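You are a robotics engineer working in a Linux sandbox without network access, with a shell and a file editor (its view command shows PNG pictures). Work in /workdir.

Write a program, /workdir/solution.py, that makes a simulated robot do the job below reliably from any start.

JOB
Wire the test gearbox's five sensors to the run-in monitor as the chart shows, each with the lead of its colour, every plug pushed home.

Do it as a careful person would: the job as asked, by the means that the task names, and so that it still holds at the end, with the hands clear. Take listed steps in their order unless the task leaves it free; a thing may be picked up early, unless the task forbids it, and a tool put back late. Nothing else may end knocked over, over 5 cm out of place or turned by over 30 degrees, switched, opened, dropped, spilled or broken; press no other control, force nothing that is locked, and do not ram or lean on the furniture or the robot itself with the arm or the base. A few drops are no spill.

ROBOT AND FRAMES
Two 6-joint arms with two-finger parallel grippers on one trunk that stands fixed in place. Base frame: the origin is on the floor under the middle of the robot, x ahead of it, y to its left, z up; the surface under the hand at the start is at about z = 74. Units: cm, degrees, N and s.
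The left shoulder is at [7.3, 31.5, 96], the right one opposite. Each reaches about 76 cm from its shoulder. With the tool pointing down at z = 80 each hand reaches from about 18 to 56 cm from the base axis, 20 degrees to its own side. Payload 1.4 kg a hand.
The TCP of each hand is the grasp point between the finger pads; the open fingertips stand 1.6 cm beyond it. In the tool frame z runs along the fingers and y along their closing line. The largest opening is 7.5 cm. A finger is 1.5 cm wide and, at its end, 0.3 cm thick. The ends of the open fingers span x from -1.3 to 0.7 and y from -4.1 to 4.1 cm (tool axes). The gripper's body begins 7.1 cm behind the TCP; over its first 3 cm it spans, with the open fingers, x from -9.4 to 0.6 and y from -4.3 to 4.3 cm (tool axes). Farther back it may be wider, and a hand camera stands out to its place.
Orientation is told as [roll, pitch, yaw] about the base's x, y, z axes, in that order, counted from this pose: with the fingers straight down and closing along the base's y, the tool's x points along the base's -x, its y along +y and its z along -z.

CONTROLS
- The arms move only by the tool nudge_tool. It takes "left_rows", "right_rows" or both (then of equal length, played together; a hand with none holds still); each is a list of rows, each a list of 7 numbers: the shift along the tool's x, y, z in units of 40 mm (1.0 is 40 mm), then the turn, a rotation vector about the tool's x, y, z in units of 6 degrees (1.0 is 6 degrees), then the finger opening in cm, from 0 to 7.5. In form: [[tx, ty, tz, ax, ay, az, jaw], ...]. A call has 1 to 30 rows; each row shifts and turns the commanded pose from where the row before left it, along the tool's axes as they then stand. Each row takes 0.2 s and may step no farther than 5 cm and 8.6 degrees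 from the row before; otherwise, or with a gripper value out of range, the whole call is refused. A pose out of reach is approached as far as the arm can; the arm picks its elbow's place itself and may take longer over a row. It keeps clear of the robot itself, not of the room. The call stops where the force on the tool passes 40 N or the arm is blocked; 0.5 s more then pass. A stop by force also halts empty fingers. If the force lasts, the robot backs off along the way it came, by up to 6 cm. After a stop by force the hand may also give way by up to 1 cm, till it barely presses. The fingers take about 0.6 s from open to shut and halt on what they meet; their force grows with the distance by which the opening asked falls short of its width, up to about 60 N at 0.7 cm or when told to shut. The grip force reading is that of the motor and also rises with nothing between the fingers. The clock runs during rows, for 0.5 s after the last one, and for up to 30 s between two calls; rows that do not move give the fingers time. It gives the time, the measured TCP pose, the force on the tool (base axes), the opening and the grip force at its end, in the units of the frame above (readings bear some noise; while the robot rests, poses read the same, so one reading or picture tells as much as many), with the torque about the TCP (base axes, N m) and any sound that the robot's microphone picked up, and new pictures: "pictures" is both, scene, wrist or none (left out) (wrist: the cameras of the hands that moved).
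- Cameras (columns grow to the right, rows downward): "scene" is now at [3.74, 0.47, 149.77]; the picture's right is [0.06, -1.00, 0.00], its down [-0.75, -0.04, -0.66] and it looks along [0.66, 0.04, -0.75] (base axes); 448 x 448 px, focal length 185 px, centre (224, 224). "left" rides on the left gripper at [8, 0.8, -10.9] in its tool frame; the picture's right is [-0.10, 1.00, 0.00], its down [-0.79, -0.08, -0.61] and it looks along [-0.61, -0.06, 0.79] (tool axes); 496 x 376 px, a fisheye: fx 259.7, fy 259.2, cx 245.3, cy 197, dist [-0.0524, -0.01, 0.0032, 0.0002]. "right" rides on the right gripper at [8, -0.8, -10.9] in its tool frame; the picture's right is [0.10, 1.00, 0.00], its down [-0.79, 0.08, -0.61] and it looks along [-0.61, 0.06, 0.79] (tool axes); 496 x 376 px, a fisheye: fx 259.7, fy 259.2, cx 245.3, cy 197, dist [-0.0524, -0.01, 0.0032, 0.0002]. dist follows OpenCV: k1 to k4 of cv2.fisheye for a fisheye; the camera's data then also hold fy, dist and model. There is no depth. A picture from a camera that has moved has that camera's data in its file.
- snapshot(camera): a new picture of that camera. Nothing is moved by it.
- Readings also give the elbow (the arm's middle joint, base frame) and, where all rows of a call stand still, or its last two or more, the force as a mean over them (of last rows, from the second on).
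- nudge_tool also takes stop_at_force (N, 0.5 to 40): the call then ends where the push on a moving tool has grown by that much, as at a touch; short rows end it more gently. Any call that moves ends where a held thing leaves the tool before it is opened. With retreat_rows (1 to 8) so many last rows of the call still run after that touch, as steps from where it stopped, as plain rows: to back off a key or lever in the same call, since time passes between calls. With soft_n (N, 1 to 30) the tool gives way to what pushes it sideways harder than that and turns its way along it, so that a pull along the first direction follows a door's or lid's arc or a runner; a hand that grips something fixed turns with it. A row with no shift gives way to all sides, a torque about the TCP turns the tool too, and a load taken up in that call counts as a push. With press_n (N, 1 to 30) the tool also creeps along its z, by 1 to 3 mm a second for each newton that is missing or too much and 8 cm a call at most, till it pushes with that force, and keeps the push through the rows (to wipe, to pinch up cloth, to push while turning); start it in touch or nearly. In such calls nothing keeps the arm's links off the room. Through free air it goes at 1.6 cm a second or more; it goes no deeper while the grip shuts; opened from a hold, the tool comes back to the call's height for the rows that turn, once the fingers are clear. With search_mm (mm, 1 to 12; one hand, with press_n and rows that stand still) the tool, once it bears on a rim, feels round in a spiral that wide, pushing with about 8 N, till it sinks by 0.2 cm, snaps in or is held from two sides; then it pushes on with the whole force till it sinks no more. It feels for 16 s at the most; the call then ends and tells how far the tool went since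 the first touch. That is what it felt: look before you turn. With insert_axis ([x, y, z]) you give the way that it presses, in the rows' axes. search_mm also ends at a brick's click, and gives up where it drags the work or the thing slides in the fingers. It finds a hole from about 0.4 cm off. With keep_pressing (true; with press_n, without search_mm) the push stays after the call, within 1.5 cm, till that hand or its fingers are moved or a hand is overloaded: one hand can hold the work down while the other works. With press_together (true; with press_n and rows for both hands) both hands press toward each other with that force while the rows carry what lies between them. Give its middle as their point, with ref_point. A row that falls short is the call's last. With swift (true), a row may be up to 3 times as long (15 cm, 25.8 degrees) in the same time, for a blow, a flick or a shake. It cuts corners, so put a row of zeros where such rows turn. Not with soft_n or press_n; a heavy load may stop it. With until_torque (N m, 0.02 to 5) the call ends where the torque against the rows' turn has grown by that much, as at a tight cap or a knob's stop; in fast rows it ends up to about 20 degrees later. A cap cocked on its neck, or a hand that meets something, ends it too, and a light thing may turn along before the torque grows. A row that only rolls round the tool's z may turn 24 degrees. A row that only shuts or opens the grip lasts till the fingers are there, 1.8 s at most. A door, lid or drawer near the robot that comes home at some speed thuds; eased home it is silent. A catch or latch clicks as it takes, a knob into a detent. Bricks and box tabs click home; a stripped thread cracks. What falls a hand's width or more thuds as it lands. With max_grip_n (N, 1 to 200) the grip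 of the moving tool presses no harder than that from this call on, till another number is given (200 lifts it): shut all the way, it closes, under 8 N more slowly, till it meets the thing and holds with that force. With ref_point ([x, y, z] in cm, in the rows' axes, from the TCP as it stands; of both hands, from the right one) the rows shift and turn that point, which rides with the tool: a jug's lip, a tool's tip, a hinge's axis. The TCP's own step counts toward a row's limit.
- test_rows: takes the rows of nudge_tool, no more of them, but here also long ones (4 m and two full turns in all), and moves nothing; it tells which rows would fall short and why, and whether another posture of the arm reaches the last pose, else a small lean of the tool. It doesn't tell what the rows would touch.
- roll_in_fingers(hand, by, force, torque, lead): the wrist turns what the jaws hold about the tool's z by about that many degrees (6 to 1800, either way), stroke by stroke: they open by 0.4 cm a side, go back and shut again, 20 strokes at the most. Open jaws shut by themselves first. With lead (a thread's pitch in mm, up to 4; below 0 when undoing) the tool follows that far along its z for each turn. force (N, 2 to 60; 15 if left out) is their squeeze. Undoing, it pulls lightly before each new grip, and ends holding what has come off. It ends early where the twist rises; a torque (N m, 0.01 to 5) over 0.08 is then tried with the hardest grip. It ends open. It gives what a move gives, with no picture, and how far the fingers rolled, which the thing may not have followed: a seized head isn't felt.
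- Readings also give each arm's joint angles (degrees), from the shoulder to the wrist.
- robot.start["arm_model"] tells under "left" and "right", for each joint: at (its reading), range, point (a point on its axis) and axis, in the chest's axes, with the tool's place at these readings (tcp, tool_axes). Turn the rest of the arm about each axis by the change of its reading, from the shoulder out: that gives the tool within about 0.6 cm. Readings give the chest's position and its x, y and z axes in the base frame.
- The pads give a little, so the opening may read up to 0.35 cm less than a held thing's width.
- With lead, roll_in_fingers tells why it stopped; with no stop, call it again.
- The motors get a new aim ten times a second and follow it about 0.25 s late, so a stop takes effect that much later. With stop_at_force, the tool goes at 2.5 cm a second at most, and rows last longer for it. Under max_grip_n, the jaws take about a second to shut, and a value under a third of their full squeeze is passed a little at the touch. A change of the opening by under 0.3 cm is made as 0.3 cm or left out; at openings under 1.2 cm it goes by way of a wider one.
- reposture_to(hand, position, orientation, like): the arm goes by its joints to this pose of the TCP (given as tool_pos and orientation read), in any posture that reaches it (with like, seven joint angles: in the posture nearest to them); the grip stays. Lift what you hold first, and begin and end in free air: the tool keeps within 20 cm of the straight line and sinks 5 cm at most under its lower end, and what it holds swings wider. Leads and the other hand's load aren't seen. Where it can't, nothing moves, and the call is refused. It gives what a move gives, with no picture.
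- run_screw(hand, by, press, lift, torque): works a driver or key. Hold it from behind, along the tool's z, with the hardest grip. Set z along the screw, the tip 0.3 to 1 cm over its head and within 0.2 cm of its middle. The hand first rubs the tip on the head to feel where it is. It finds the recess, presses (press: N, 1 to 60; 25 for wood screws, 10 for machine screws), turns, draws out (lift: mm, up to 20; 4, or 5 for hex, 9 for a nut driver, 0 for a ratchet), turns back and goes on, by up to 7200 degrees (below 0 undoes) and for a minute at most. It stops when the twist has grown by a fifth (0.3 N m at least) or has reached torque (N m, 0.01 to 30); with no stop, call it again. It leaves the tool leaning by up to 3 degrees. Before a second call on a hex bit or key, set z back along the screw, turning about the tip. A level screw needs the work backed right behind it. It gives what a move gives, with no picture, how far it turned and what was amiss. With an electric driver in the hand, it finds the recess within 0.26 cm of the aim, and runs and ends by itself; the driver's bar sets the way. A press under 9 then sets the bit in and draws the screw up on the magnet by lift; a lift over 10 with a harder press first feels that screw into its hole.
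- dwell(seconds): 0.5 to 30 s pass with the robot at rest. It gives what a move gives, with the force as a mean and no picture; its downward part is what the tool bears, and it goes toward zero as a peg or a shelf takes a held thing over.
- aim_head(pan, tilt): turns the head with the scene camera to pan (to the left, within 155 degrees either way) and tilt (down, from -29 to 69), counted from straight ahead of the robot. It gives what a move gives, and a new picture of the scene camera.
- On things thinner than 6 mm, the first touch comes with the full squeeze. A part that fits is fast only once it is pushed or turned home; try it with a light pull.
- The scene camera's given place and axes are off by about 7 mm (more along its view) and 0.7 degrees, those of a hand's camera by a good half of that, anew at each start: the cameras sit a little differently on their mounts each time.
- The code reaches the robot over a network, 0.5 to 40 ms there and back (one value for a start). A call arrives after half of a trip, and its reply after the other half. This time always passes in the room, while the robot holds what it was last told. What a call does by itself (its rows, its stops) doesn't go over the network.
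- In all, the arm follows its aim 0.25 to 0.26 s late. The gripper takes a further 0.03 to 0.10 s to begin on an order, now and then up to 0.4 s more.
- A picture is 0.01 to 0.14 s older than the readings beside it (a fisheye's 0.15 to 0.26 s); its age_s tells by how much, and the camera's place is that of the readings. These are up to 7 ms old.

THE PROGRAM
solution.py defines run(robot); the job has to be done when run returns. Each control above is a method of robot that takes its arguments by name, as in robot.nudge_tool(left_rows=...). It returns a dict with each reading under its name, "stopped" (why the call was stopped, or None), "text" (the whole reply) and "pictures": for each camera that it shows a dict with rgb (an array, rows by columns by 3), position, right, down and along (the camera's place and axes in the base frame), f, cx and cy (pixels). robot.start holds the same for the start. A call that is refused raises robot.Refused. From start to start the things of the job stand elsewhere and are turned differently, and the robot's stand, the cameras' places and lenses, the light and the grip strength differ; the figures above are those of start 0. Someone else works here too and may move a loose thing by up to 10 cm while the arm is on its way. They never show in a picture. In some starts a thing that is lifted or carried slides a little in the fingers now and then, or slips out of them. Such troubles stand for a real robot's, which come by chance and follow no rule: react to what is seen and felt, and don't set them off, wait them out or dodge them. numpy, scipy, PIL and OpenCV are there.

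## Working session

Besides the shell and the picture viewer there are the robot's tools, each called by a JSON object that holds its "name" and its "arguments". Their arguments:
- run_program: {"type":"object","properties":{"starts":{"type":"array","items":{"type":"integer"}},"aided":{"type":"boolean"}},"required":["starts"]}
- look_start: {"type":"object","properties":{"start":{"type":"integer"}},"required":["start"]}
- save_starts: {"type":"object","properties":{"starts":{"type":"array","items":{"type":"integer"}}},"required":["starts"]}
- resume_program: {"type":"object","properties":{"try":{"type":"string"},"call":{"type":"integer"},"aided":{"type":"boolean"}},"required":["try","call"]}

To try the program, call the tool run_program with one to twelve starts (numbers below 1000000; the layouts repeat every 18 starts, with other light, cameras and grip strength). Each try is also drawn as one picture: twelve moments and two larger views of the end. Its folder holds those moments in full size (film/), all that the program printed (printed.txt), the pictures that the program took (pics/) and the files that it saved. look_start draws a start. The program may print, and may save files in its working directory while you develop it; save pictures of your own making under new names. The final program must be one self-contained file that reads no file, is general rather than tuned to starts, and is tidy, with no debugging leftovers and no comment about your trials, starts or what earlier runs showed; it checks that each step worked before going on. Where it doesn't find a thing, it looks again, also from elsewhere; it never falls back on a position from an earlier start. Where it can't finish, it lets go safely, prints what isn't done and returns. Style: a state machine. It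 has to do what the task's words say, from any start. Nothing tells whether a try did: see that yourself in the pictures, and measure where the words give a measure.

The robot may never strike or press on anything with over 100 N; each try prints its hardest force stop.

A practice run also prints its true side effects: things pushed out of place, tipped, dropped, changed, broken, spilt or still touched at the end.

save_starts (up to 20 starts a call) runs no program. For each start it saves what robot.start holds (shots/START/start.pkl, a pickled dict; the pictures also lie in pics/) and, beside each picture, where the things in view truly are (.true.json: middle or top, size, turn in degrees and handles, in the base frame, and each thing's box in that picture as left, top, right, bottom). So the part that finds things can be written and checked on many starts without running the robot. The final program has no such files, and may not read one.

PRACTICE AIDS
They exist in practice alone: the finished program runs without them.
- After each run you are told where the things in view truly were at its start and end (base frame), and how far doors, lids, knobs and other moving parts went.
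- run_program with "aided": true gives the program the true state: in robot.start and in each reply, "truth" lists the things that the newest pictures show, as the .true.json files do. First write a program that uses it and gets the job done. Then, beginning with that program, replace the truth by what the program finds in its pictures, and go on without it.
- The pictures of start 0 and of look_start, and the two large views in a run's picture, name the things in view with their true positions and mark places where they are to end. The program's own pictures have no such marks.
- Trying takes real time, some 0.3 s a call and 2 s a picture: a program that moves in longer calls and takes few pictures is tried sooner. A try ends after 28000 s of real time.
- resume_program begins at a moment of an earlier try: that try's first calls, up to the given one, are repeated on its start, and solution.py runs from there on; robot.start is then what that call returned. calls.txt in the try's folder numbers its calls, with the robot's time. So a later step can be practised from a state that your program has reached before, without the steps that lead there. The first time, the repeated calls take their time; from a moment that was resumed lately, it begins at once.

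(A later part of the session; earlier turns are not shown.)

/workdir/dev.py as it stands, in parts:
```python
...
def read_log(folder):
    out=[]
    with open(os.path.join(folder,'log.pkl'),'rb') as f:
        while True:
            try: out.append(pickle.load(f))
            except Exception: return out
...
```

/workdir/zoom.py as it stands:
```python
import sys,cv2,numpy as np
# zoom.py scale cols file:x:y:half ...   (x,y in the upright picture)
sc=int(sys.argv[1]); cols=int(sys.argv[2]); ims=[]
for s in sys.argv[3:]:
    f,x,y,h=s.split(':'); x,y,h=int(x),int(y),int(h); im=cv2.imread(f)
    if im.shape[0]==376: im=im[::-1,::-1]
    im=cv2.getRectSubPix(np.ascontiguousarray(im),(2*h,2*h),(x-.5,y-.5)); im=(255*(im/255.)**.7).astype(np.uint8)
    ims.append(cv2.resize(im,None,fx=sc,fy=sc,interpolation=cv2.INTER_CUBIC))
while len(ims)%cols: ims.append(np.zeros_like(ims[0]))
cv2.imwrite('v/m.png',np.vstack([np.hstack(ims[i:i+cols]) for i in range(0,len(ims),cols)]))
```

```bash
cd /workdir; python3 zoom.py 5 2 $(ls runs/010_start0/pics/*scene.png | tail -1):225:290:70 $(ls runs/018_start0/pics/*right.png | tail -1):270:170:70; python3 - <<'E'
import sys; sys.path.insert(0,'/workdir')
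from dev import *
for n,name,kw,r in read_log('/workdir/runs/010_start0'):
    for t in r.get('truth') or []:
        if t['name']=='green lead': print(n,t)
E
```

```text
69 {'name': 'green lead', 'centre': [51.6, 36.2, 75.3], 'corners': [[36.8, 34.2, 79.5], [63.3, 34.6, 74.2], [63.5, 38.7, 74.2], [39.2, 38.8, 74.7]], 'top_z': 79.5}
70 {'name': 'green lead', 'centre': [51.6, 36.1, 75.3], 'corners': [[36.8, 34.2, 79.5], [63.3, 34.6, 74.2], [63.5, 38.7, 74.2], [39.2, 38.8, 74.7]], 'top_z': 79.5}
71 {'name': 'green lead', 'centre': [51.6, 36.1, 75.3], 'corners': [[36.8, 34.2, 79.5], [63.3, 34.6, 74.2], [63.5, 38.7, 74.2], [39.2, 38.8, 74.7]], 'top_z': 79.5}
72 {'name': 'green lead', 'centre': [52.3, 36.6, 78.0], 'corners': [[39.7, 34.2, 88.4], [63.1, 34.6, 75.0], [63.4, 38.6, 74.2], [39.2, 38.8, 74.7]], 'top_z': 88.4}
73 {'name': 'green lead', 'centre': [52.3, 36.6, 78.0], 'corners': [[39.7, 34.2, 88.4], [63.1, 34.6, 75.0], [63.4, 38.6, 74.2], [39.2, 38.8, 74.7]], 'top_z': 88.4}
74 {'name': 'green lead', 'centre': [52.3, 36.6, 78.0], 'corners': [[39.7, 34.2, 88.4], [63.1, 34.6, 75.0], [63.4, 38.6, 74.2], [39.2, 38.8, 74.7]], 'top_z': 88.4}
75 {'name': 'green lead', 'centre': [52.3, 36.6, 78.0], 'corners': [[39.7, 34.2, 88.4], [63.1, 34.6, 75.0], [63.4, 38.6, 74.2], [39.2, 38.8, 74.7]], 'top_z': 88.4}
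76 {'name': 'green lead', 'centre': [51.2, 34.7, 78.1], 'corners': [[38.6, 27.7, 88.3], [62.0, 32.7, 75.1], [61.2, 37.3, 74.2], [39.2, 38.8, 74.7]], 'top_z': 88.3}
77 {'name': 'green lead', 'centre': [51.2, 34.7, 78.1], 'corners': [[38.7, 27.7, 88.3], [62.0, 32.7, 75.1], [61.2, 37.3, 74.3], [39.2, 38.8, 74.7]], 'top_z': 88.3}
78 {'name': 'green lead', 'centre': [51.2, 34.7, 78.1], 'corners': [[38.7, 27.7, 88.3], [62.0, 32.7, 75.1], [61.2, 37.3, 74.3], [39.2, 38.8, 74.7]], 'top_z': 88.3}
79 {'name': 'green lead', 'centre': [51.2, 34.7, 78.1], 'corners': [[38.7, 27.7, 88.3], [62.0, 32.7, 75.1], [61.2, 37.3, 74.3], [39.2, 38.8, 74.7]], 'top_z': 88.3}
80 {'name': 'green lead', 'centre': [44.8, 31.8, 76.9], 'corners': [[37.7, 16.4, 84.5], [55.6, 32.7, 75.1], [55.0, 36.7, 74.2], [31.0, 39.9, 74.7]], 'top_z': 84.5}
81 {'name': 'green lead', 'centre': [44.8, 31.8, 76.9], 'corners': [[37.7, 16.4, 84.5], [55.6, 32.7, 75.1], [55.0, 36.7, 74.2], [31.0, 39.9, 74.7]], 'top_z': 84.5}
82 {'name': 'green lead', 'centre': [44.8, 31.8, 76.9], 'corners': [[37.7, 16.4, 84.5], [55.6, 32.7, 75.1], [55.0, 36.7, 74.2], [31.0, 39.9, 74.7]], 'top_z': 84.5}
83 {'name': 'green lead', 'centre': [44.8, 31.8, 76.9], 'corners': [[37.7, 16.4, 84.5], [55.6, 32.7, 75.1], [55.0, 36.7, 74.2], [31.0, 39.9, 74.7]], 'top_z': 84.5}
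84 {'name': 'green lead', 'centre': [29.8, 22.9, 65.8], 'corners': [[37.5, 6.2, 75.8], [37.5, 6.2, 75.8], [25.3, 29.8, 68.4], [25.3, 29.7, 67.9]], 'top_z': 75.8}
85 {'name': 'green lead', 'centre': [29.4, 23.8, 65.6], 'corners': [[37.5, 6.2, 75.8], [37.5, 6.2, 75.8], [25.4, 29.9, 68.5], [25.3, 29.9, 67.9]], 'top_z': 75.8}
86 {'name': 'green lead', 'centre': [29.5, 23.6, 65.6], 'corners': [[37.5, 6.2, 75.8], [37.5, 6.2, 75.8], [25.4, 29.8, 68.4], [25.3, 29.8, 67.8]], 'top_z': 75.8}
87 {'name': 'green lead', 'centre': [29.7, 23.2, 65.6], 'corners': [[37.5, 6.2, 75.8], [37.5, 6.2, 75.8], [25.5, 29.6, 68.3], [25.4, 29.6, 67.7]], 'top_z': 75.8}
88 {'name': 'green lead', 'centre': [29.6, 23.3, 65.5], 'corners': [[37.9, 6.3, 75.0], [37.9, 6.3, 75.0], [25.4, 29.6, 68.4], [25.3, 29.6, 67.8]], 'top_z': 75.0}
89 {'name': 'green lead', 'centre': [29.9, 23.9, 65.5], 'corners': [[37.1, 5.7, 74.9], [37.1, 5.7, 74.9], [27.6, 29.3, 42.7], [25.7, 30.0, 67.8]], 'top_z': 75.0}
90 {'name': 'green lead', 'centre': [30.4, 21.9, 65.6], 'corners': [[37.1, 5.7, 74.7], [37.1, 5.7, 74.7], [26.0, 29.0, 68.6], [25.9, 29.0, 68.0]], 'top_z': 75.1}
91 {'name': 'green lead', 'centre': [30.4, 22.6, 65.5], 'corners': [[37.1, 5.7, 74.7], [37.1, 5.7, 74.7], [26.0, 29.3, 68.1], [26.0, 29.3, 68.1]], 'top_z': 75.1}
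92 {'name': 'green lead', 'centre': [30.4, 22.4, 65.5], 'corners': [[37.1, 5.7, 74.7], [37.1, 5.7, 74.7], [26.0, 29.3, 68.1], [26.0, 29.3, 68.1]], 'top_z': 75.1}
93 {'name': 'green lead', 'centre': [30.2, 23.4, 65.5], 'corners': [[37.1, 5.7, 74.8], [37.1, 5.7, 74.8], [25.9, 29.8, 67.7], [25.9, 29.8, 68.3]], 'top_z': 75.0}
94 {'name': 'green lead', 'centre': [30.3, 23.2, 65.5], 'corners': [[37.1, 5.7, 74.8], [37.1, 5.7, 74.8], [26.0, 29.7, 68.2], [26.0, 29.7, 68.2]], 'top_z': 75.0}
95 {'name': 'green lead', 'centre': [30.3, 23.0, 65.5], 'corners': [[37.1, 5.7, 74.8], [37.1, 5.7, 74.8], [26.0, 29.6, 68.2], [26.0, 29.6, 68.2]], 'top_z': 75.1}
```

View /workdir/v/m.png

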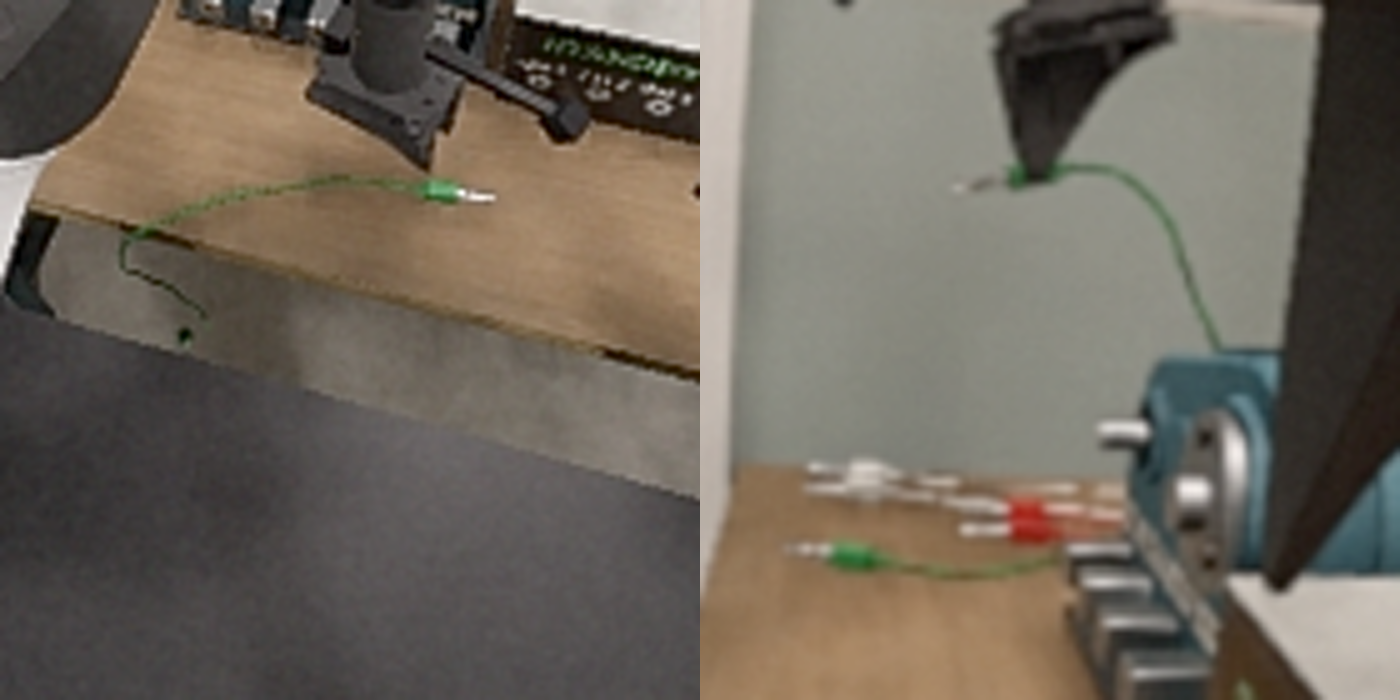

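```bash
cd /workdir; ls; ls runs; cat src/a_geom.py
```

```text
__pycache__
an1.py
an2.py
an3.py
ba1.py
ba2.py
ba3.py
ba4.py
ba5.py
base.py
build.sh
core.py
crop.py
dev.py
exp
mont.py
pics
runs
shots
solution.py
src
start0
t1.py
t2.py
t3.py
t4.py
top.py
v
zoom.py
002_start1
003_start0
004_start0
005_start0
006_start0
006_start12
006_start4
007_start0
008_start0
009_start0
010_start0
011_start0
012_start0
013_start0
014_start0
015_start0
016_start0
017_start0
018_start0
import itertools

import cv2
import numpy as np
from scipy import ndimage
from scipy.optimize import linear_sum_assignment
from scipy.spatial.transform import Rotation

HANDS = ("left", "right")
COLOURS = ("yellow", "red", "blue", "green", "white")
SENSORS = ("SPEED", "INPUT", "LAYSHAFT", "OUTPUT", "OIL")

# The test stand (cm), in its own frame: origin on the bench under the CH 1 jack, x into the
# panels, y to the left.  Sockets 0-4 are the gearbox's sensors, 5-9 the monitor's channels.
BENCH_Z = 74.0
SOCKET_HEIGHT = 5.0
SOCKET_Y = np.array([30.8, 25.6, 20.2, 14.6, 9.0, 0.0, -5.2, -10.4, -15.6, -20.8])

# A plug (cm), in its own frame: origin in the middle of the body, x along the pin, z up.
PLUG_HALF = np.array([1.4, 0.75, 0.75])
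PLUG_ROUND = 0.2
PLUG_COLLAR = 1.6
PLUG_TIP = 4.6
PLUG_Z = BENCH_Z + PLUG_HALF[2]

# The corner of a fingertip that the hand's camera sees (tool frame; y is beyond half the opening).
FINGERTIP = np.array([0.55, 0.1, 1.55])


# ---------------------------------------------------------------- geometry

def rot(vector):
    """Rotation matrix of a rotation vector in degrees."""
    return cv2.Rodrigues(np.radians(np.asarray(vector, float)))[0]


def rotvec(matrix):
    return Rotation.from_matrix(matrix).as_rotvec(degrees=True)


def frame(position=(0, 0, 0), axes=None):
    pose = np.eye(4)
    pose[:3, 3] = position
    if axes is not None:
        pose[:3, :3] = axes
    return pose


def inverse(pose):
    return frame(-pose[:3, :3].T @ pose[:3, 3], pose[:3, :3].T)


def apply(pose, points):
    return np.asarray(points, float) @ pose[:3, :3].T + pose[:3, 3]


def shifted(pose, offset):
    return frame(pose[:3, 3] + offset, pose[:3, :3])


def blend(a, b, share):
    turn = rot(share * rotvec(a[:3, :3].T @ b[:3, :3]))
    return frame(a[:3, 3] + share * (b[:3, 3] - a[:3, 3]), a[:3, :3] @ turn)


def separation(a, b):
    """Distance (cm) and angle (degrees) between two poses."""
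    return np.linalg.norm(a[:3, 3] - b[:3, 3]), np.linalg.norm(rotvec(a[:3, :3].T @ b[:3, :3]))


def wrap(angle):
    return (angle + 180.0) % 360.0 - 180.0


def heading_of(pose):
    return np.degrees(np.arctan2(pose[1, 0], pose[0, 0]))


def level_pose(position, heading):
    return frame(position, rot([0, 0, heading]))


TOOL_DOWN = np.diag([-1.0, 1.0, -1.0])


def tool_pose(position, tilt=0.0, yaw=0.0):
    """Fingers leaning `tilt` degrees from straight down toward the direction `yaw`."""
    return frame(position, rot([0, 0, yaw]) @ rot([0, -tilt, 0]) @ TOOL_DOWN)


def grid(origin, across, down, width, height):
    """Points of a plane, as rows by columns by 3."""
    u, v = np.meshgrid(np.arange(width), np.arange(height))
    return np.asarray(origin, float) + u[..., None] * np.asarray(across) + v[..., None] * np.asarray(down)


def least_squares(residual, start, information, steps=6, probe=1e-3):
    """Outlier-tolerant Gauss-Newton fit with a Gaussian prior round `start`; gives values and covariance."""
    values = np.array(start, float)
    for _ in range(steps):
        error = residual(values)
        slope = np.array([(residual(values + probe * e) - error) / probe for e in np.eye(len(values))]).T
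        weight = 1.0 / (1.0 + (error / max(2.0, 2.0 * np.median(np.abs(error)))) ** 2)
        normal = slope.T @ (slope * weight[:, None]) + information
        values -= np.linalg.solve(normal, slope.T @ (weight * error) + information @ (values - start))
    return values, np.linalg.inv(normal)


class View:
    """A picture with the lens and the pose of the camera that took it."""

    def __init__(self, picture, pose=None):
        self.rgb = picture["rgb"]
        self.focal = np.array([picture["f"], picture.get("fy", picture["f"])], float)
        self.centre = np.array([picture["cx"], picture["cy"]], float) - 0.5
        self.fisheye = np.asarray(picture["dist"], float) if picture.get("model") == "fisheye" else None
        axes = np.array([picture["right"], picture["down"], picture["along"]], float).T
        self.given_pose = frame(picture["position"], Rotation.from_matrix(axes).as_matrix())
        self.pose = self.given_pose if pose is None else pose

    def _stretch(self, angle):
        k, square = self.fisheye, angle * angle
        return 1 + square * (k[0] + square * (k[1] + square * (k[2] + square * k[3])))

    def project(self, points, pose=None):
        local = apply(inverse(self.pose if pose is None else pose), points)
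        if self.fisheye is None:
            return self.centre + self.focal * local[..., :2] / np.maximum(local[..., 2:], 1e-6)
        radius = np.maximum(np.hypot(local[..., 0], local[..., 1]), 1e-9)
        angle = np.minimum(np.arctan2(radius, local[..., 2]), 1.5)
        return self.centre + self.focal * local[..., :2] * (angle * self._stretch(angle) / radius)[..., None]

    def rays(self, pixels):
        flat = (np.asarray(pixels, float) - self.centre) / self.focal
        radius = np.maximum(np.hypot(flat[..., 0], flat[..., 1]), 1e-9)
        angle = np.arctan(radius)
        if self.fisheye is not None:
            for _ in range(6):
                angle = radius / self._stretch(angle)
        local = np.concatenate([flat * (np.sin(angle) / radius)[..., None], np.cos(angle)[..., None]], -1)
        return local @ self.pose[:3, :3].T

    def hit(self, pixels, point, normal):
        """Where the rays of these pixels meet a plane."""
        rays, eye = self.rays(pixels), self.pose[:3, 3]
        return eye + rays * (np.dot(np.asarray(point) - eye, normal) / (rays @ normal))[..., None]

    def within(self, pixels, margin=2.0):
        height, width = self.rgb.shape[:2]
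        inside = ((pixels >= margin) & (pixels <= np.array([width, height]) - 1 - margin)).all(-1)
        if self.fisheye is not None:
            inside &= np.linalg.norm(pixels - self.centre, axis=-1) < 0.98 * self.focal[0] - margin
        return inside

    def sample(self, points, image=None):
        """The picture (or a map of its size) at a two-dimensional array of points."""
        return lookup(self.rgb if image is None else image, self.project(points))


def lookup(image, pixels):
    pixels = pixels.astype(np.float32)
    return cv2.remap(image.astype(np.float32), pixels[..., 0], pixels[..., 1], cv2.INTER_LINEAR)
```

```bash
cd /workdir; cat src/b_arm.py; cat src/c_stand.py
```

```text
# ---------------------------------------------------------------- arms

class Chain:
    """Kinematics of one arm."""

    def __init__(self, start, hand):
        model = start["arm_model"][hand]
        chest = frame(start["chest position"], np.array(start["chest axes"], float).T)
        self.used = [i for i, axis in enumerate(model["axis"]) if np.linalg.norm(axis) > 0.5]
        self.zero = np.array(model["at"], float)[self.used]
        self.low, self.high = np.array(model["range"], float)[self.used].T
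        self.points = apply(chest, np.array(model["point"])[self.used])
        axes = np.array(model["axis"])[self.used] @ chest[:3, :3].T
        self.axes = axes / np.linalg.norm(axes, axis=1)[:, None]
        self.tool = chest @ frame(model["tcp"], Rotation.from_matrix(np.array(model["tool_axes"]).T).as_matrix())

    def linkage(self, angles):
        """Tool pose, and a point and the axis of each joint."""
        turn, shift, points, axes = np.eye(3), np.zeros(3), [], []
        for point, axis, angle in zip(self.points, self.axes, angles - self.zero):
            points.append(turn @ point + shift)
            axes.append(turn @ axis)
            step = rot(axis * angle)
            shift = shift + turn @ (point - step @ point)
            turn = turn @ step
        return frame(shift, turn) @ self.tool, np.array(points), np.array(axes)

    def forward(self, angles):
        return self.linkage(angles)[0]

    def jacobian(self, angles):
        """Tool pose, and its shift (cm) and turn (degrees) for each degree of each joint."""
        pose, points, axes = self.linkage(angles)
        return pose, np.vstack([np.radians(np.cross(axes, pose[:3, 3] - points)).T, axes.T])

    def solve(self, goal, guess, margin=0.0):
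        """Joint angles for a tool pose, or None where it is out of reach."""
        angles, weight = np.array(guess, float), np.array([1, 1, 1, 0.3, 0.3, 0.3])
        for _ in range(40):
            pose, slope = self.jacobian(angles)
            error = weight * np.r_[goal[:3, 3] - pose[:3, 3], rotvec(goal[:3, :3] @ pose[:3, :3].T)]
            if np.linalg.norm(error) < 2e-3:
                return angles
            slope = slope * weight[:, None]
            step = slope.T @ np.linalg.solve(slope @ slope.T + 1e-4 * np.eye(6), error)
            moved = np.clip(angles + step * min(1.0, 30.0 / np.abs(step).max()), self.low + margin, self.high - margin)
            if np.abs(moved - angles).max() < 1e-4:
                break
            angles = moved
        return None


class Calibration:
    """Kalman filter for what the readings leave out.

    For each arm: constant joint offsets, posture-dependent joint offsets that fade as the arm
    moves, and the seat of its camera.  Last come the test stand's x, y and heading.
    """

    OFFSET_MEAN = np.array([0.0, 1.3, -1.4, 0.0, 0.0, 0.0])
    OFFSET_SPREAD = np.array([0.6, 0.7, 0.7, 2.5, 2.0, 2.5])
    DRIFT_SPREAD = np.array([0.12, 0.15, 0.2, 0.3, 0.3, 0.25])
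    SEAT_SPREAD = np.array([0.4, 0.4, 0.5, 0.45, 0.45, 0.45])

    def __init__(self):
        self.values = np.r_[np.tile(np.r_[self.OFFSET_MEAN, np.zeros(12)], 2), np.zeros(3)]
        spread = np.r_[np.tile(np.r_[self.OFFSET_SPREAD, self.DRIFT_SPREAD, self.SEAT_SPREAD], 2), 3.0, 4.0, 3.0]
        self.covariance = np.diag(spread ** 2)

    @staticmethod
    def slots(hand):
        return 18 * HANDS.index(hand) + np.arange(18)

    def stand(self, values=None):
        x, y, heading = (self.values if values is None else values)[-3:]
        return level_pose([x, y, BENCH_Z], heading)

    def fade(self, hand, travel):
        """The arm's joints have turned by `travel` degrees."""
        drift = self.slots(hand)[6:12]
        keep = np.exp(-np.linalg.norm(travel) / 120.0 - np.minimum(np.abs(travel), 1.0) * 0.1)
        self.values[drift] *= keep
        self.covariance[drift, :] *= keep[:, None]
        self.covariance[:, drift] *= keep[None, :]
        self.covariance[drift, drift] += (1 - keep ** 2) * self.DRIFT_SPREAD ** 2

    def trial(self, hand, residual):
        """Values and covariance after a measurement; `residual` gives its errors in standard deviations."""
        used = np.r_[self.slots(hand), 36, 37, 38]
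        information = np.linalg.inv(self.covariance[np.ix_(used, used)])
        gain = self.covariance[:, used] @ information

        def spread_out(part):
            return self.values + gain @ (part - self.values[used])

        part, covariance = least_squares(lambda p: residual(spread_out(p)), self.values[used], information, steps=4)
        return spread_out(part), self.covariance + gain @ (covariance - self.covariance[np.ix_(used, used)]) @ gain.T

    def update(self, hand, residual):
        self.values, self.covariance = self.trial(hand, residual)


class OutOfReach(Exception):
    """A pose that the arm cannot take."""


class Arm:
    """One arm, moved by true tool poses: calibration, backlash and joint friction are allowed for."""

    BACKLASH = np.array([0.23, 0.0, 0.0, 0.0, 0.38, 0.27])
    FRICTION = np.array([0.36, 0.85, 0.8, 0.8, 0.82, 0.85])
    COMPLIANCE = np.degrees(1.0 / np.array([80.0, 80.0, 80.0, 10.0, 10.0, 10.0]))

    def __init__(self, robot, hand, calibration):
        self.robot, self.hand, self.calibration = robot, hand, calibration
        self.side = 1.0 if hand == "left" else -1.0
        self.chain = Chain(robot.start, hand)
        self.motor = np.array(robot.start[hand + "_joint angles"], float)[self.chain.used]
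        self.command = self.motor.copy()
        self.slack = np.zeros(6)
        self.jaw = 7.5
        self.mount = None
        self.read(robot.start)

    # -- readings

    def read(self, reply):
        hand = self.hand
        turn = Rotation.from_euler("xyz", reply[hand + "_orientation"], degrees=True).as_matrix()
        self.reading = frame(reply[hand + "_tool_pos"], turn @ TOOL_DOWN)
        motor = np.array(reply[hand + "_joint angles"], float)[self.chain.used]
        pose, slope = self.chain.jacobian(motor)
        error = np.r_[self.reading[:3, 3] - pose[:3, 3], rotvec(self.reading[:3, :3] @ pose[:3, :3].T)]
        weight = np.array([3.0, 3.0, 3.0, 1.0, 1.0, 1.0])
        slope = slope * weight[:, None]
        motor += np.linalg.solve(slope.T @ slope + np.eye(6), slope.T @ (weight * error))
        self.travel = motor - self.motor
        self.slack = np.clip(self.slack + self.travel, -self.BACKLASH, self.BACKLASH)
        self.calibration.fade(hand, self.travel)
        self.motor = motor
        self.width = reply[hand + "_gripper_width"]
        self.force = np.array(reply[hand + "_contact_force"], float)
        self.reply = reply

    def offsets(self, values=None):
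        own = (self.calibration.values if values is None else values)[Calibration.slots(self.hand)]
        return own[:6] + own[6:12]

    def angles(self, values=None):
        return self.motor - self.slack + self.offsets(values)

    def tool(self, values=None):
        return self.chain.forward(self.angles(values))

    def seat(self, values=None):
        """The camera's pose in the tool frame."""
        own = (self.calibration.values if values is None else values)[Calibration.slots(self.hand)]
        return self.mount @ frame(own[12:15], rot(own[15:]))

    def camera(self, values=None):
        return self.tool(values) @ self.seat(values)

    def look(self):
        self.read(self.robot.dwell(seconds=0.5))
        view = View(self.robot.snapshot(camera=self.hand)["pictures"][self.hand])
        if self.mount is None:
            self.mount = inverse(self.reading) @ view.given_pose
        view.pose = self.camera()
        return view

    # -- planning

    def posture(self, pose, margin=0.0):
        """True joint angles for a tool pose, elbow up; None where it is out of reach."""
        base = self.chain.points[0]
        wrist = apply(pose, [-4.3, 0, -17.0]) - base
        swing = np.degrees(np.arctan2(wrist[1], wrist[0])) * self.chain.axes[0, 2]
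        guess = np.array([swing, 30.0, 100.0, 20.0, 90.0, 0.0])
        guess[5] = np.clip(-heading_of(inverse(self.chain.forward(guess)) @ pose), -110.0, 110.0)
        angles = self.chain.solve(pose, guess)
        if angles is None:
            return None
        motor = angles - self.offsets()
        room = min((motor - self.chain.low).min(), (self.chain.high - motor).min(), motor[2] - 15.0)
        return angles if room >= margin else None

    # -- moving

    def take_over(self, pose):
        """Go to a pose by the joints, which also fixes the commanded pose."""
        orientation = Rotation.from_matrix(pose[:3, :3] @ TOOL_DOWN).as_euler("xyz", degrees=True)
        self.read(self.robot.reposture_to(hand=self.hand, position=pose[:3, 3].tolist(),
                                          orientation=orientation.tolist()))
        self.command = self.chain.solve(pose, self.motor)

    def send(self, commands, jaw=None, rest=1, **options):
        """Play commanded joint angles as rows; gives the reason why the arm stopped early, or None."""
        self.jaw = self.jaw if jaw is None else jaw
        rows, last = [], self.chain.forward(self.command)
        for command in commands:
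            goal, origin = self.chain.forward(command), last
            distance, angle = separation(origin, goal)
            parts = int(max(distance / 4.8, angle / 8.3)) + 1
            for part in range(1, parts + 1):
                pose = blend(origin, goal, part / parts)
                step = inverse(last) @ pose
                rows.append(([*(step[:3, 3] / 4.0), *(rotvec(step[:3, :3]) / 6.0), self.jaw],
                             command if part == parts else None))
                last = pose
        rows += [([0, 0, 0, 0, 0, 0, self.jaw], None)] * rest
        for first in range(0, len(rows), 30):
            batch = [[float(v) for v in row] for row, _ in rows[first:first + 30]]
            reply = self.robot.nudge_tool(**{self.hand + "_rows": batch}, **options)
            self.read(reply)
            if reply["stopped"]:
                self.command = self.motor.copy()
                return reply["stopped"]
        if len(commands):
            self.command = np.array(commands[-1])
        return None

    def follow(self, path, jaw=None, rest=2, loads=None, **options):
        """Follow true joint angles, leading each joint by the play and friction it has to take up."""
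        offsets, reached = self.offsets(), self.angles()
        command, commands = self.command.copy(), []
        for index, angles in enumerate(path):
            moving = np.abs(angles - reached) > 0.1
            lead = np.sign(angles - reached) * (self.BACKLASH + self.FRICTION)
            reached = np.where(moving, angles, reached)
            command = np.where(moving, angles - offsets + lead, command)
            load = 0.0 if loads is None else loads[index]
            commands.append(np.clip(command + load, self.chain.low + 0.2, self.chain.high - 0.2))
        return self.send(commands, jaw, rest, **options)

    def line(self, poses, step=3.0):
        """True joint angles along straight lines through these poses."""
        path, angles, origin = [], self.angles(), self.tool()
        for goal in poses:
            distance, angle = separation(origin, goal)
            parts = int(max(distance / step, angle / (2.0 * step))) + 1
            for part in range(1, parts + 1):
                angles = self.chain.solve(blend(origin, goal, part / parts), angles, margin=-4.0)
                if angles is None:
                    raise OutOfReach
                path.append(angles)
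            origin = goal
        return path

    def move(self, *poses, step=3.0, jaw=None, **options):
        return self.follow(self.line(poses, step), jaw, **options)

    def swing(self, pose, jaw=None, pace=6.0):
        """Go to a pose on a straight line in joint space."""
        goal, origin = self.posture(pose), self.angles()
        if goal is None:
            raise OutOfReach
        parts = int(np.abs(goal - origin).max() / pace) + 1
        return self.follow([origin + (goal - origin) * part / parts for part in range(1, parts + 1)], jaw)

    def settle(self, pose, point=(0, 0, 0), slack=(0.1, 0.1, 0.1), lean=2.0, tries=6):
        """Bring a point of the tool to within `slack` (cm, base axes) of its place at this pose.

        The joints stick and slip, so each correction uses as few and as short levers as will do.
        """
        weight = 1.0 / np.r_[slack, lean, lean, lean]
        for _ in range(tries):
            tool, points, axes = self.chain.linkage(self.angles())
            spot = apply(tool, point)
            error = weight * np.r_[apply(pose, point) - spot, rotvec(pose[:3, :3] @ tool[:3, :3].T)]
            if np.abs(error).max() < 1.0:
                break
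            slope = weight[:, None] * np.vstack([np.radians(np.cross(axes, spot - points)).T, axes.T])
            options = []
            for chosen in itertools.product((0.0, 1.0), repeat=6):
                part = slope * chosen
                step = np.linalg.solve(part.T @ part + 0.01 * np.eye(6), part.T @ error)
                options.append((np.sum((error - part @ step) ** 2) + np.sum((0.17 * part) ** 2), step))
            step = min(options[1:], key=lambda option: option[0])[1]
            way = np.sign(step) * (np.abs(step) > 0.03)
            aim = self.motor - self.slack + step + way * (self.BACKLASH + self.FRICTION)
            aim = np.where((aim - self.command) * way < 0.15, self.command + 0.15 * way, aim)
            eased = self.motor + np.clip(self.command - self.motor, -0.6 * self.FRICTION, 0.6 * self.FRICTION)
            stopped = self.send([np.where(way != 0, aim, eased)], rest=2)
            if stopped:
                return stopped
        return None

    def grip(self, jaw, **options):
        return self.send([], jaw, rest=2, **options)


# ---------------------------------------------------------------- seeing the sockets and the fingertips

def socket_points(stand):
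    return apply(stand, np.c_[np.zeros(10), SOCKET_Y, np.full(10, SOCKET_HEIGHT)])


def hole_score(grey, cell):
    """How much darker each spot is than the darkest side of the ring round it."""
    reach = int(0.9 / cell) + 1
    y, x = np.mgrid[-reach:reach + 1, -reach:reach + 1] * cell
    radius, angle = np.hypot(x, y), np.arctan2(y, x)
    masks = [radius < 0.24]
    masks += [(radius > 0.52) & (radius < 0.85) & (np.cos(angle - k * np.pi / 4) > 0.9) for k in range(8)]
    means = [cv2.filter2D(grey, -1, (mask / mask.sum()).astype(np.float32)) for mask in masks]
    return np.log((np.min(means[1:], axis=0) + 4) / (means[0] + 4))


def hole_candidates(view, stand, reach):
    """Likely holes near the row of sockets: their y, z in the stand's frame, and their scores."""
    cell, top, left = 0.07, SOCKET_HEIGHT + reach + 1.0, SOCKET_Y[0] + 2.0 * reach + 1.0
    width, height = int((np.ptp(SOCKET_Y) + 4.0 * reach + 2.0) / cell), int((2.0 * reach + 2.0) / cell)
    points = apply(stand, grid([0, left, top], [0, -cell, 0], [0, 0, -cell], width, height))
    score = hole_score(view.sample(points).mean(2), cell)
    rows, columns = np.nonzero((score == ndimage.maximum_filter(score, 11)) & (score > 0.3))
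    rays = points[rows, columns] - view.pose[:3, 3]
    usable = view.within(view.project(points[rows, columns]), 8.0)
    usable &= rays @ stand[:3, 0] > 0.6 * np.linalg.norm(rays, axis=1)
    return np.c_[left - columns * cell, top - rows * cell][usable], score[rows, columns][usable]


def hole_pixel(view, stand, spot):
    """The middle of a hole near this y, z of the stand, as a pixel."""
    cell, reach = 0.04, 25
    y, x = np.mgrid[-reach:reach + 1, -reach:reach + 1] * cell
    radius = np.hypot(x, y)
    for _ in range(3):
        points = np.stack([np.zeros_like(x), spot[0] - x, spot[1] - y], -1)
        grey = view.sample(apply(stand, points)).mean(2)
        rim, core = np.percentile(grey[(radius > 0.5) & (radius < 0.8)], 25), grey[radius < 0.2].mean()
        weight = np.clip((rim - grey) / max(rim - core, 1.0) - 0.25, 0, 0.6) * (radius < 0.58) + 1e-9
        spot = spot - np.array([(weight * x).sum(), (weight * y).sum()]) / weight.sum()
    return view.project(apply(stand, [0, *spot]))


def find_sockets(view, stand, reach):
    """Match holes to the row of sockets, which may be off by `reach` cm.  Gives {socket: pixel}."""
    spots, scores = hole_candidates(view, stand, reach)
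    best, best_score = {}, 0.0
    for seed, socket in itertools.product(range(len(spots)), range(10)):
        offset = spots[seed] - [SOCKET_Y[socket], SOCKET_HEIGHT]
        if abs(offset[0]) > 2.0 * reach or abs(offset[1]) > reach:
            continue
        pairs = {socket: seed}
        for other in np.argsort(np.abs(SOCKET_Y - SOCKET_Y[socket]))[1:]:
            known = np.array(list(pairs))
            span = SOCKET_Y[known] - SOCKET_Y[other]
            offsets = spots[list(pairs.values())] - np.c_[SOCKET_Y[known], np.full(len(known), SOCKET_HEIGHT)]
            terms = np.c_[np.ones(len(known)), span] / (1.0 + np.abs(span))[:, None]
            trend = np.linalg.solve(terms.T @ terms + np.diag([0, 0.02]),
                                    terms.T @ (offsets / (1.0 + np.abs(span))[:, None]))
            miss = np.linalg.norm((spots - trend[0] - [SOCKET_Y[other], SOCKET_HEIGHT]) * [1, 1.6], axis=1)
            if miss.min() < 0.35 + 0.15 * min(reach, 4.0):
                pairs[other] = miss.argmin()
        total = sum(min(scores[i], 0.8) + 0.5 for i in pairs.values()) - 0.1 * np.linalg.norm(offset) / reach
        if total > best_score:
            best, best_score = pairs, total
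    return {int(socket): hole_pixel(view, stand, spots[i]) for socket, i in best.items()}


def register(arm, view, reach=1.0, least=2):
    """Correct the calibration, and the view's pose, by the sockets in the picture; gives those that fitted."""
    calibration = arm.calibration
    found = find_sockets(view, calibration.stand(), reach)
    while len(found) >= least:
        sockets, pixels = list(found), np.array(list(found.values()))

        def residual(values):
            seen = view.project(socket_points(calibration.stand(values))[sockets], arm.camera(values))
            return (seen - pixels).ravel() / 0.3

        values, covariance = calibration.trial(arm.hand, residual)
        misses = np.linalg.norm(residual(values).reshape(-1, 2), axis=1)
        if misses.max() < 3.5:
            change = values - calibration.values
            if change @ np.linalg.solve(calibration.covariance, change) > 60.0:
                return []
            calibration.values, calibration.covariance = values, covariance
            view.pose = arm.camera()
            return sockets
        del found[sockets[misses.argmax()]]
    return []


def fingertip_pixel(view, guess):
    """The point of the dark finger that ends near this pixel, or None."""
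    zoom, half = 4, 26
    patch = cv2.getRectSubPix(view.rgb, (2 * half + 1, 2 * half + 1), tuple(map(float, guess))).max(2)
    patch = cv2.resize(cv2.GaussianBlur(patch.astype(np.float32), (0, 0), 0.6), None, fx=zoom, fy=zoom,
                       interpolation=cv2.INTER_CUBIC)
    dark, light = np.percentile(patch[-8 * zoom:], 15), np.median(patch[:12 * zoom])
    if light < 1.6 * dark + 10:
        return None
    labels, _ = ndimage.label(patch < (dark + light) / 2)
    touching = np.bincount(labels[-1], minlength=2)[1:]
    if not touching.any():
        return None
    rows, columns = np.nonzero(labels == touching.argmax() + 1)
    near = rows < rows.min() + 1.5 * zoom
    if rows.min() < 2 * zoom or np.ptp(columns[rows < rows.min() + 6 * zoom]) > 14 * zoom:
        return None
    return guess - half + (np.array([columns[near].mean(), rows.min()]) + 0.5) / zoom - 0.5


def register_fingers(arm, view):
    """Correct the camera's seat by the two open fingertips; tells whether both were seen."""
    tips = np.array([[FINGERTIP[0], side * (arm.width / 2 + FINGERTIP[1]), FINGERTIP[2]] for side in (-1, 1)])
    pixels = [fingertip_pixel(view, guess) for guess in view.project(tips, arm.seat())]
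    if any(pixel is None for pixel in pixels):
        return False

    def residual(values):
        return (view.project(tips, arm.seat(values)) - pixels).ravel() / 0.5

    values, covariance = arm.calibration.trial(arm.hand, residual)
    change = values - arm.calibration.values
    if change @ np.linalg.solve(arm.calibration.covariance, change) > 30.0:
        return False
    arm.calibration.values, arm.calibration.covariance = values, covariance
    view.pose = arm.camera()
    return True
```

```bash
cd /workdir; cat dev.py; ls exp; cat exp/e1.py; cat exp/e11.py; cat solution.py; cat build.sh
```

```text
"""Development harness: logs calls, saves checkpoints."""
import pickle, copyreg, io, os, cv2, numpy as np, time, sys
np.set_printoptions(precision=2,suppress=True,linewidth=200)
def pack(r):
    if not isinstance(r,dict) or not r.get('pictures'): return r
    r=dict(r); r['pictures']={k:dict(p,rgb=cv2.imencode('.png',p['rgb'])[1].tobytes()) for k,p in r['pictures'].items()}
    return r
def unpack(r):
    if not isinstance(r,dict) or not r.get('pictures'): return r
    r=dict(r); r['pictures']={k:dict(p,rgb=cv2.imdecode(np.frombuffer(p['rgb'],np.uint8),1)) for k,p in r['pictures'].items()}
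    return r
class Tap:
    def __init__(self,robot,n=0):
        self._r=robot; self.n=n; self.start=robot.start; self.Refused=robot.Refused; self.truth=robot.start.get('truth')
        self._f=open('log.pkl','wb'); pickle.dump((n,'start',{},pack(robot.start)),self._f)
    def __getattr__(self,name):
        if name.startswith('_'): raise AttributeError(name)
        f=getattr(self._r,name)
        def call(**kw):
            self.n+=1
            try: r=f(**kw)
            except self.Refused as e:
                pickle.dump((self.n,name,kw,str(e)),self._f); self._f.flush(); raise
            if r.get('truth'): self.truth=r['truth']
            pickle.dump((self.n,name,kw,pack(r)),self._f); self._f.flush()
            return r
        return call
class Refused(Exception): pass
class Replay:
    """Feeds logged replies."""
    Refused=Refused
    def __init__(self,folder,n=0):
        self.log={e[0]:e for e in read_log(folder)}; self.n=n; self.start=unpack(self.log[min(self.log)][3]); self.truth=None
    def __getattr__(self,name):
        if name.startswith('_'): raise AttributeError(name)
        def call(**kw):
            self.n+=1
            if self.n not in self.log: raise EOFError
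            n,nm,k,r=self.log[self.n]
            if nm!=name: raise EOFError(f'call {n}: logged {nm}, asked {name}')
            if isinstance(r,str): raise Refused(r)
            if r.get('truth'): self.truth=r['truth']
            return unpack(r)
        return call
def read_log(folder):
    out=[]
    with open(os.path.join(folder,'log.pkl'),'rb') as f:
        while True:
            try: out.append(pickle.load(f))
            except Exception: return out
class _P(pickle.Pickler):
    def persistent_id(self,o): return 'robot' if isinstance(o,(Tap,Replay)) else None
def save(tap,state,name=''):
    os.makedirs('ck',exist_ok=True)
    with open(f'ck/{tap.n:04d}{"_"+name if name else ""}.pkl','wb') as f: _P(f).dump(state)
def load(path,tap):
    class U(pickle.Unpickler):
        def persistent_load(self,p): return tap
    return U(open(path,'rb')).load()
def plugs(tap,colour):
    out=[]
    for t in tap.truth or []:
        if t['name']==colour+' plug': out.append(t)
    return out
def show(tag,a,goal=None):
    t=a.tool(); s=f'{a.robot.n} {tag} pos {t[:3,3]} w {a.width} F {a.force}'
    from core import rotvec
    if goal is not None: s+=f' err {t[:3,3]-goal[:3,3]} {rotvec(t[:3,:3]@goal[:3,:3].T)}'
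    print(s)
def tr(tap,colour): print('   ',[(t['centre'],t['yaw']-90,t.get('tilt')) for t in plugs(tap,colour)])
def notes(a): return [l for l in a.reply['text'].split('\n') if not l.startswith(('left','right','time','chest','head','stops so'))]
__pycache__
e1.py
e10.py
e11.py
e2.py
e3.py
e4.py
e5.py
e6.py
e7.py
e8.py
e9.py
from core import *
from dev import *
def show(tag,a,goal=None):
    t=a.tool(); s=f'{a.robot.n} {tag} pos {t[:3,3]} w {a.width} F {a.force}'
    if goal is not None: s+=f' err {t[:3,3]-goal[:3,3]} {rotvec(t[:3,:3]@goal[:3,:3].T)}'
    print(s)
def calibrate(a):
    s=a.side; first=True
    for p,t,y in [([38,16,87],55,0),([40,2,84],55,0),([38,20,88],55,-40),([36,8,88],50,20),([40,26,84],55,0)]:
        g=tool_pose([p[0],s*p[1],p[2]],t,s*y); a.move(g); v=a.look()
        k=register(a,v,4.5 if first else 1.0,7 if first and s>0 else 3); first=first and not k
        show(str(sorted(k)),a,g)
    g=tool_pose([34,s*22,84],0,0); a.move(tool_pose([34,s*22,86],30,0),g); v=a.look(); print(register_fingers(a,v)); show('fingers',a,g)
def run(robot):
    r=Tap(robot); cal=Calibration(); cal.values[-3:]=[48.5,-1,0]; A={h:Arm(r,h,cal) for h in HANDS}
    for a in A.values(): a.take_over(tool_pose([33,a.side*38,93],20,0))
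    for a in A.values():
        calibrate(a); a.move(tool_pose([33,a.side*38,90],10,0))
    print(cal.values[:18],'\n',cal.values[18:36],cal.values[36:])
    save(r,A)
    a=A['left']; v=a.look(); P=plugs(r,'green'); print(P)
    p=min(P,key=lambda t:t['centre'][1]); h=p['yaw']-90; c=np.array(p['centre'])-1.6*rot([0,0,h])[:,0]; c[2]=PLUG_Z
    g=tool_pose([c[0],c[1],74+.35+1.6],0,h+180)
    for dz in (8,3):
        a.move(shifted(g,[0,0,dz]),jaw=4.0); show('hover',a,shifted(g,[0,0,dz])); a.settle(shifted(g,[0,0,dz])); a.look(); show('settled',a,shifted(g,[0,0,dz]))
    print(a.move(g,step=1)); show('down',a,g); a.settle(g); a.look(); show('down',a,g)
    a.grip(0); a.look(); show('grip',a,g); print(plugs(r,'green'))
    a.move(shifted(g,[0,0,5]),step=1.5); a.look(); show('lift',a); print(plugs(r,'green'))
    save(r,A)
    g2=tool_pose([36,24,74+.45+1.6],0,100)
    a.move(shifted(g2,[0,0,4])); a.look(); show('carried',a,shifted(g2,[0,0,4])); print(plugs(r,'green'))
    a.move(g2,step=1); a.settle(g2); a.look(); show('lowered',a,g2); print(plugs(r,'green'))
    a.grip(3.5); a.move(shifted(g2,[0,0,6]),step=1.5); a.look(); print(plugs(r,'green'))
    r.snapshot(camera='scene')
    save(r,A)
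from core import *
from dev import *
from e1 import calibrate
def run(robot):
    r=Tap(robot); cal=Calibration(); cal.values[-3:]=[48.5,-1,0]; A={h:Arm(r,h,cal) for h in HANDS}
    for a in A.values(): a.take_over(tool_pose([33,a.side*38,93],20,0))
    for a in A.values():
        calibrate(a); a.move(tool_pose([33,a.side*38,90],10,0))
    save(r,A); a=A['left']; b=A['right']
    c=np.array([33.9,35.6,PLUG_Z])-1.6*rot([0,0,161])[:,0]
    g=tool_pose([c[0],c[1]-.4,75.7],0,-19)
    a.move(shifted(g,[0,0,4]),jaw=4.0); a.move(g,step=1); a.settle(g); a.look(); a.grip(0); a.look()
    r.aim_head(pan=15,tilt=55); b.move(tool_pose([30,-25,100],30,40),tool_pose([36,-24,98],40,80))
    for p,t,y in (([46,38,100],15,0),([44,30,108],15,20),([40,15,108],10,60),([38,0,100],0,75),([38,-5,85],0,75)):
        g=tool_pose(p,t,y); a.move(g); b.look(); r.snapshot(camera='scene'); print(p,[t['centre'] for t in plugs(r,'green')])
    g=tool_pose([38,-5,75.8],0,75); a.move(g); a.grip(3.5); a.move(shifted(g,[0,0,8])); a.look(); b.look(); r.snapshot(camera='scene'); print(plugs(r,'green'))
    save(r,A)
import sys; sys.path.insert(0,'/workdir'); sys.path.insert(0,'/workdir/exp')
from e11 import run
#!/bin/bash
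cd /workdir; cat src/[a-z]_*.py > core.py
```

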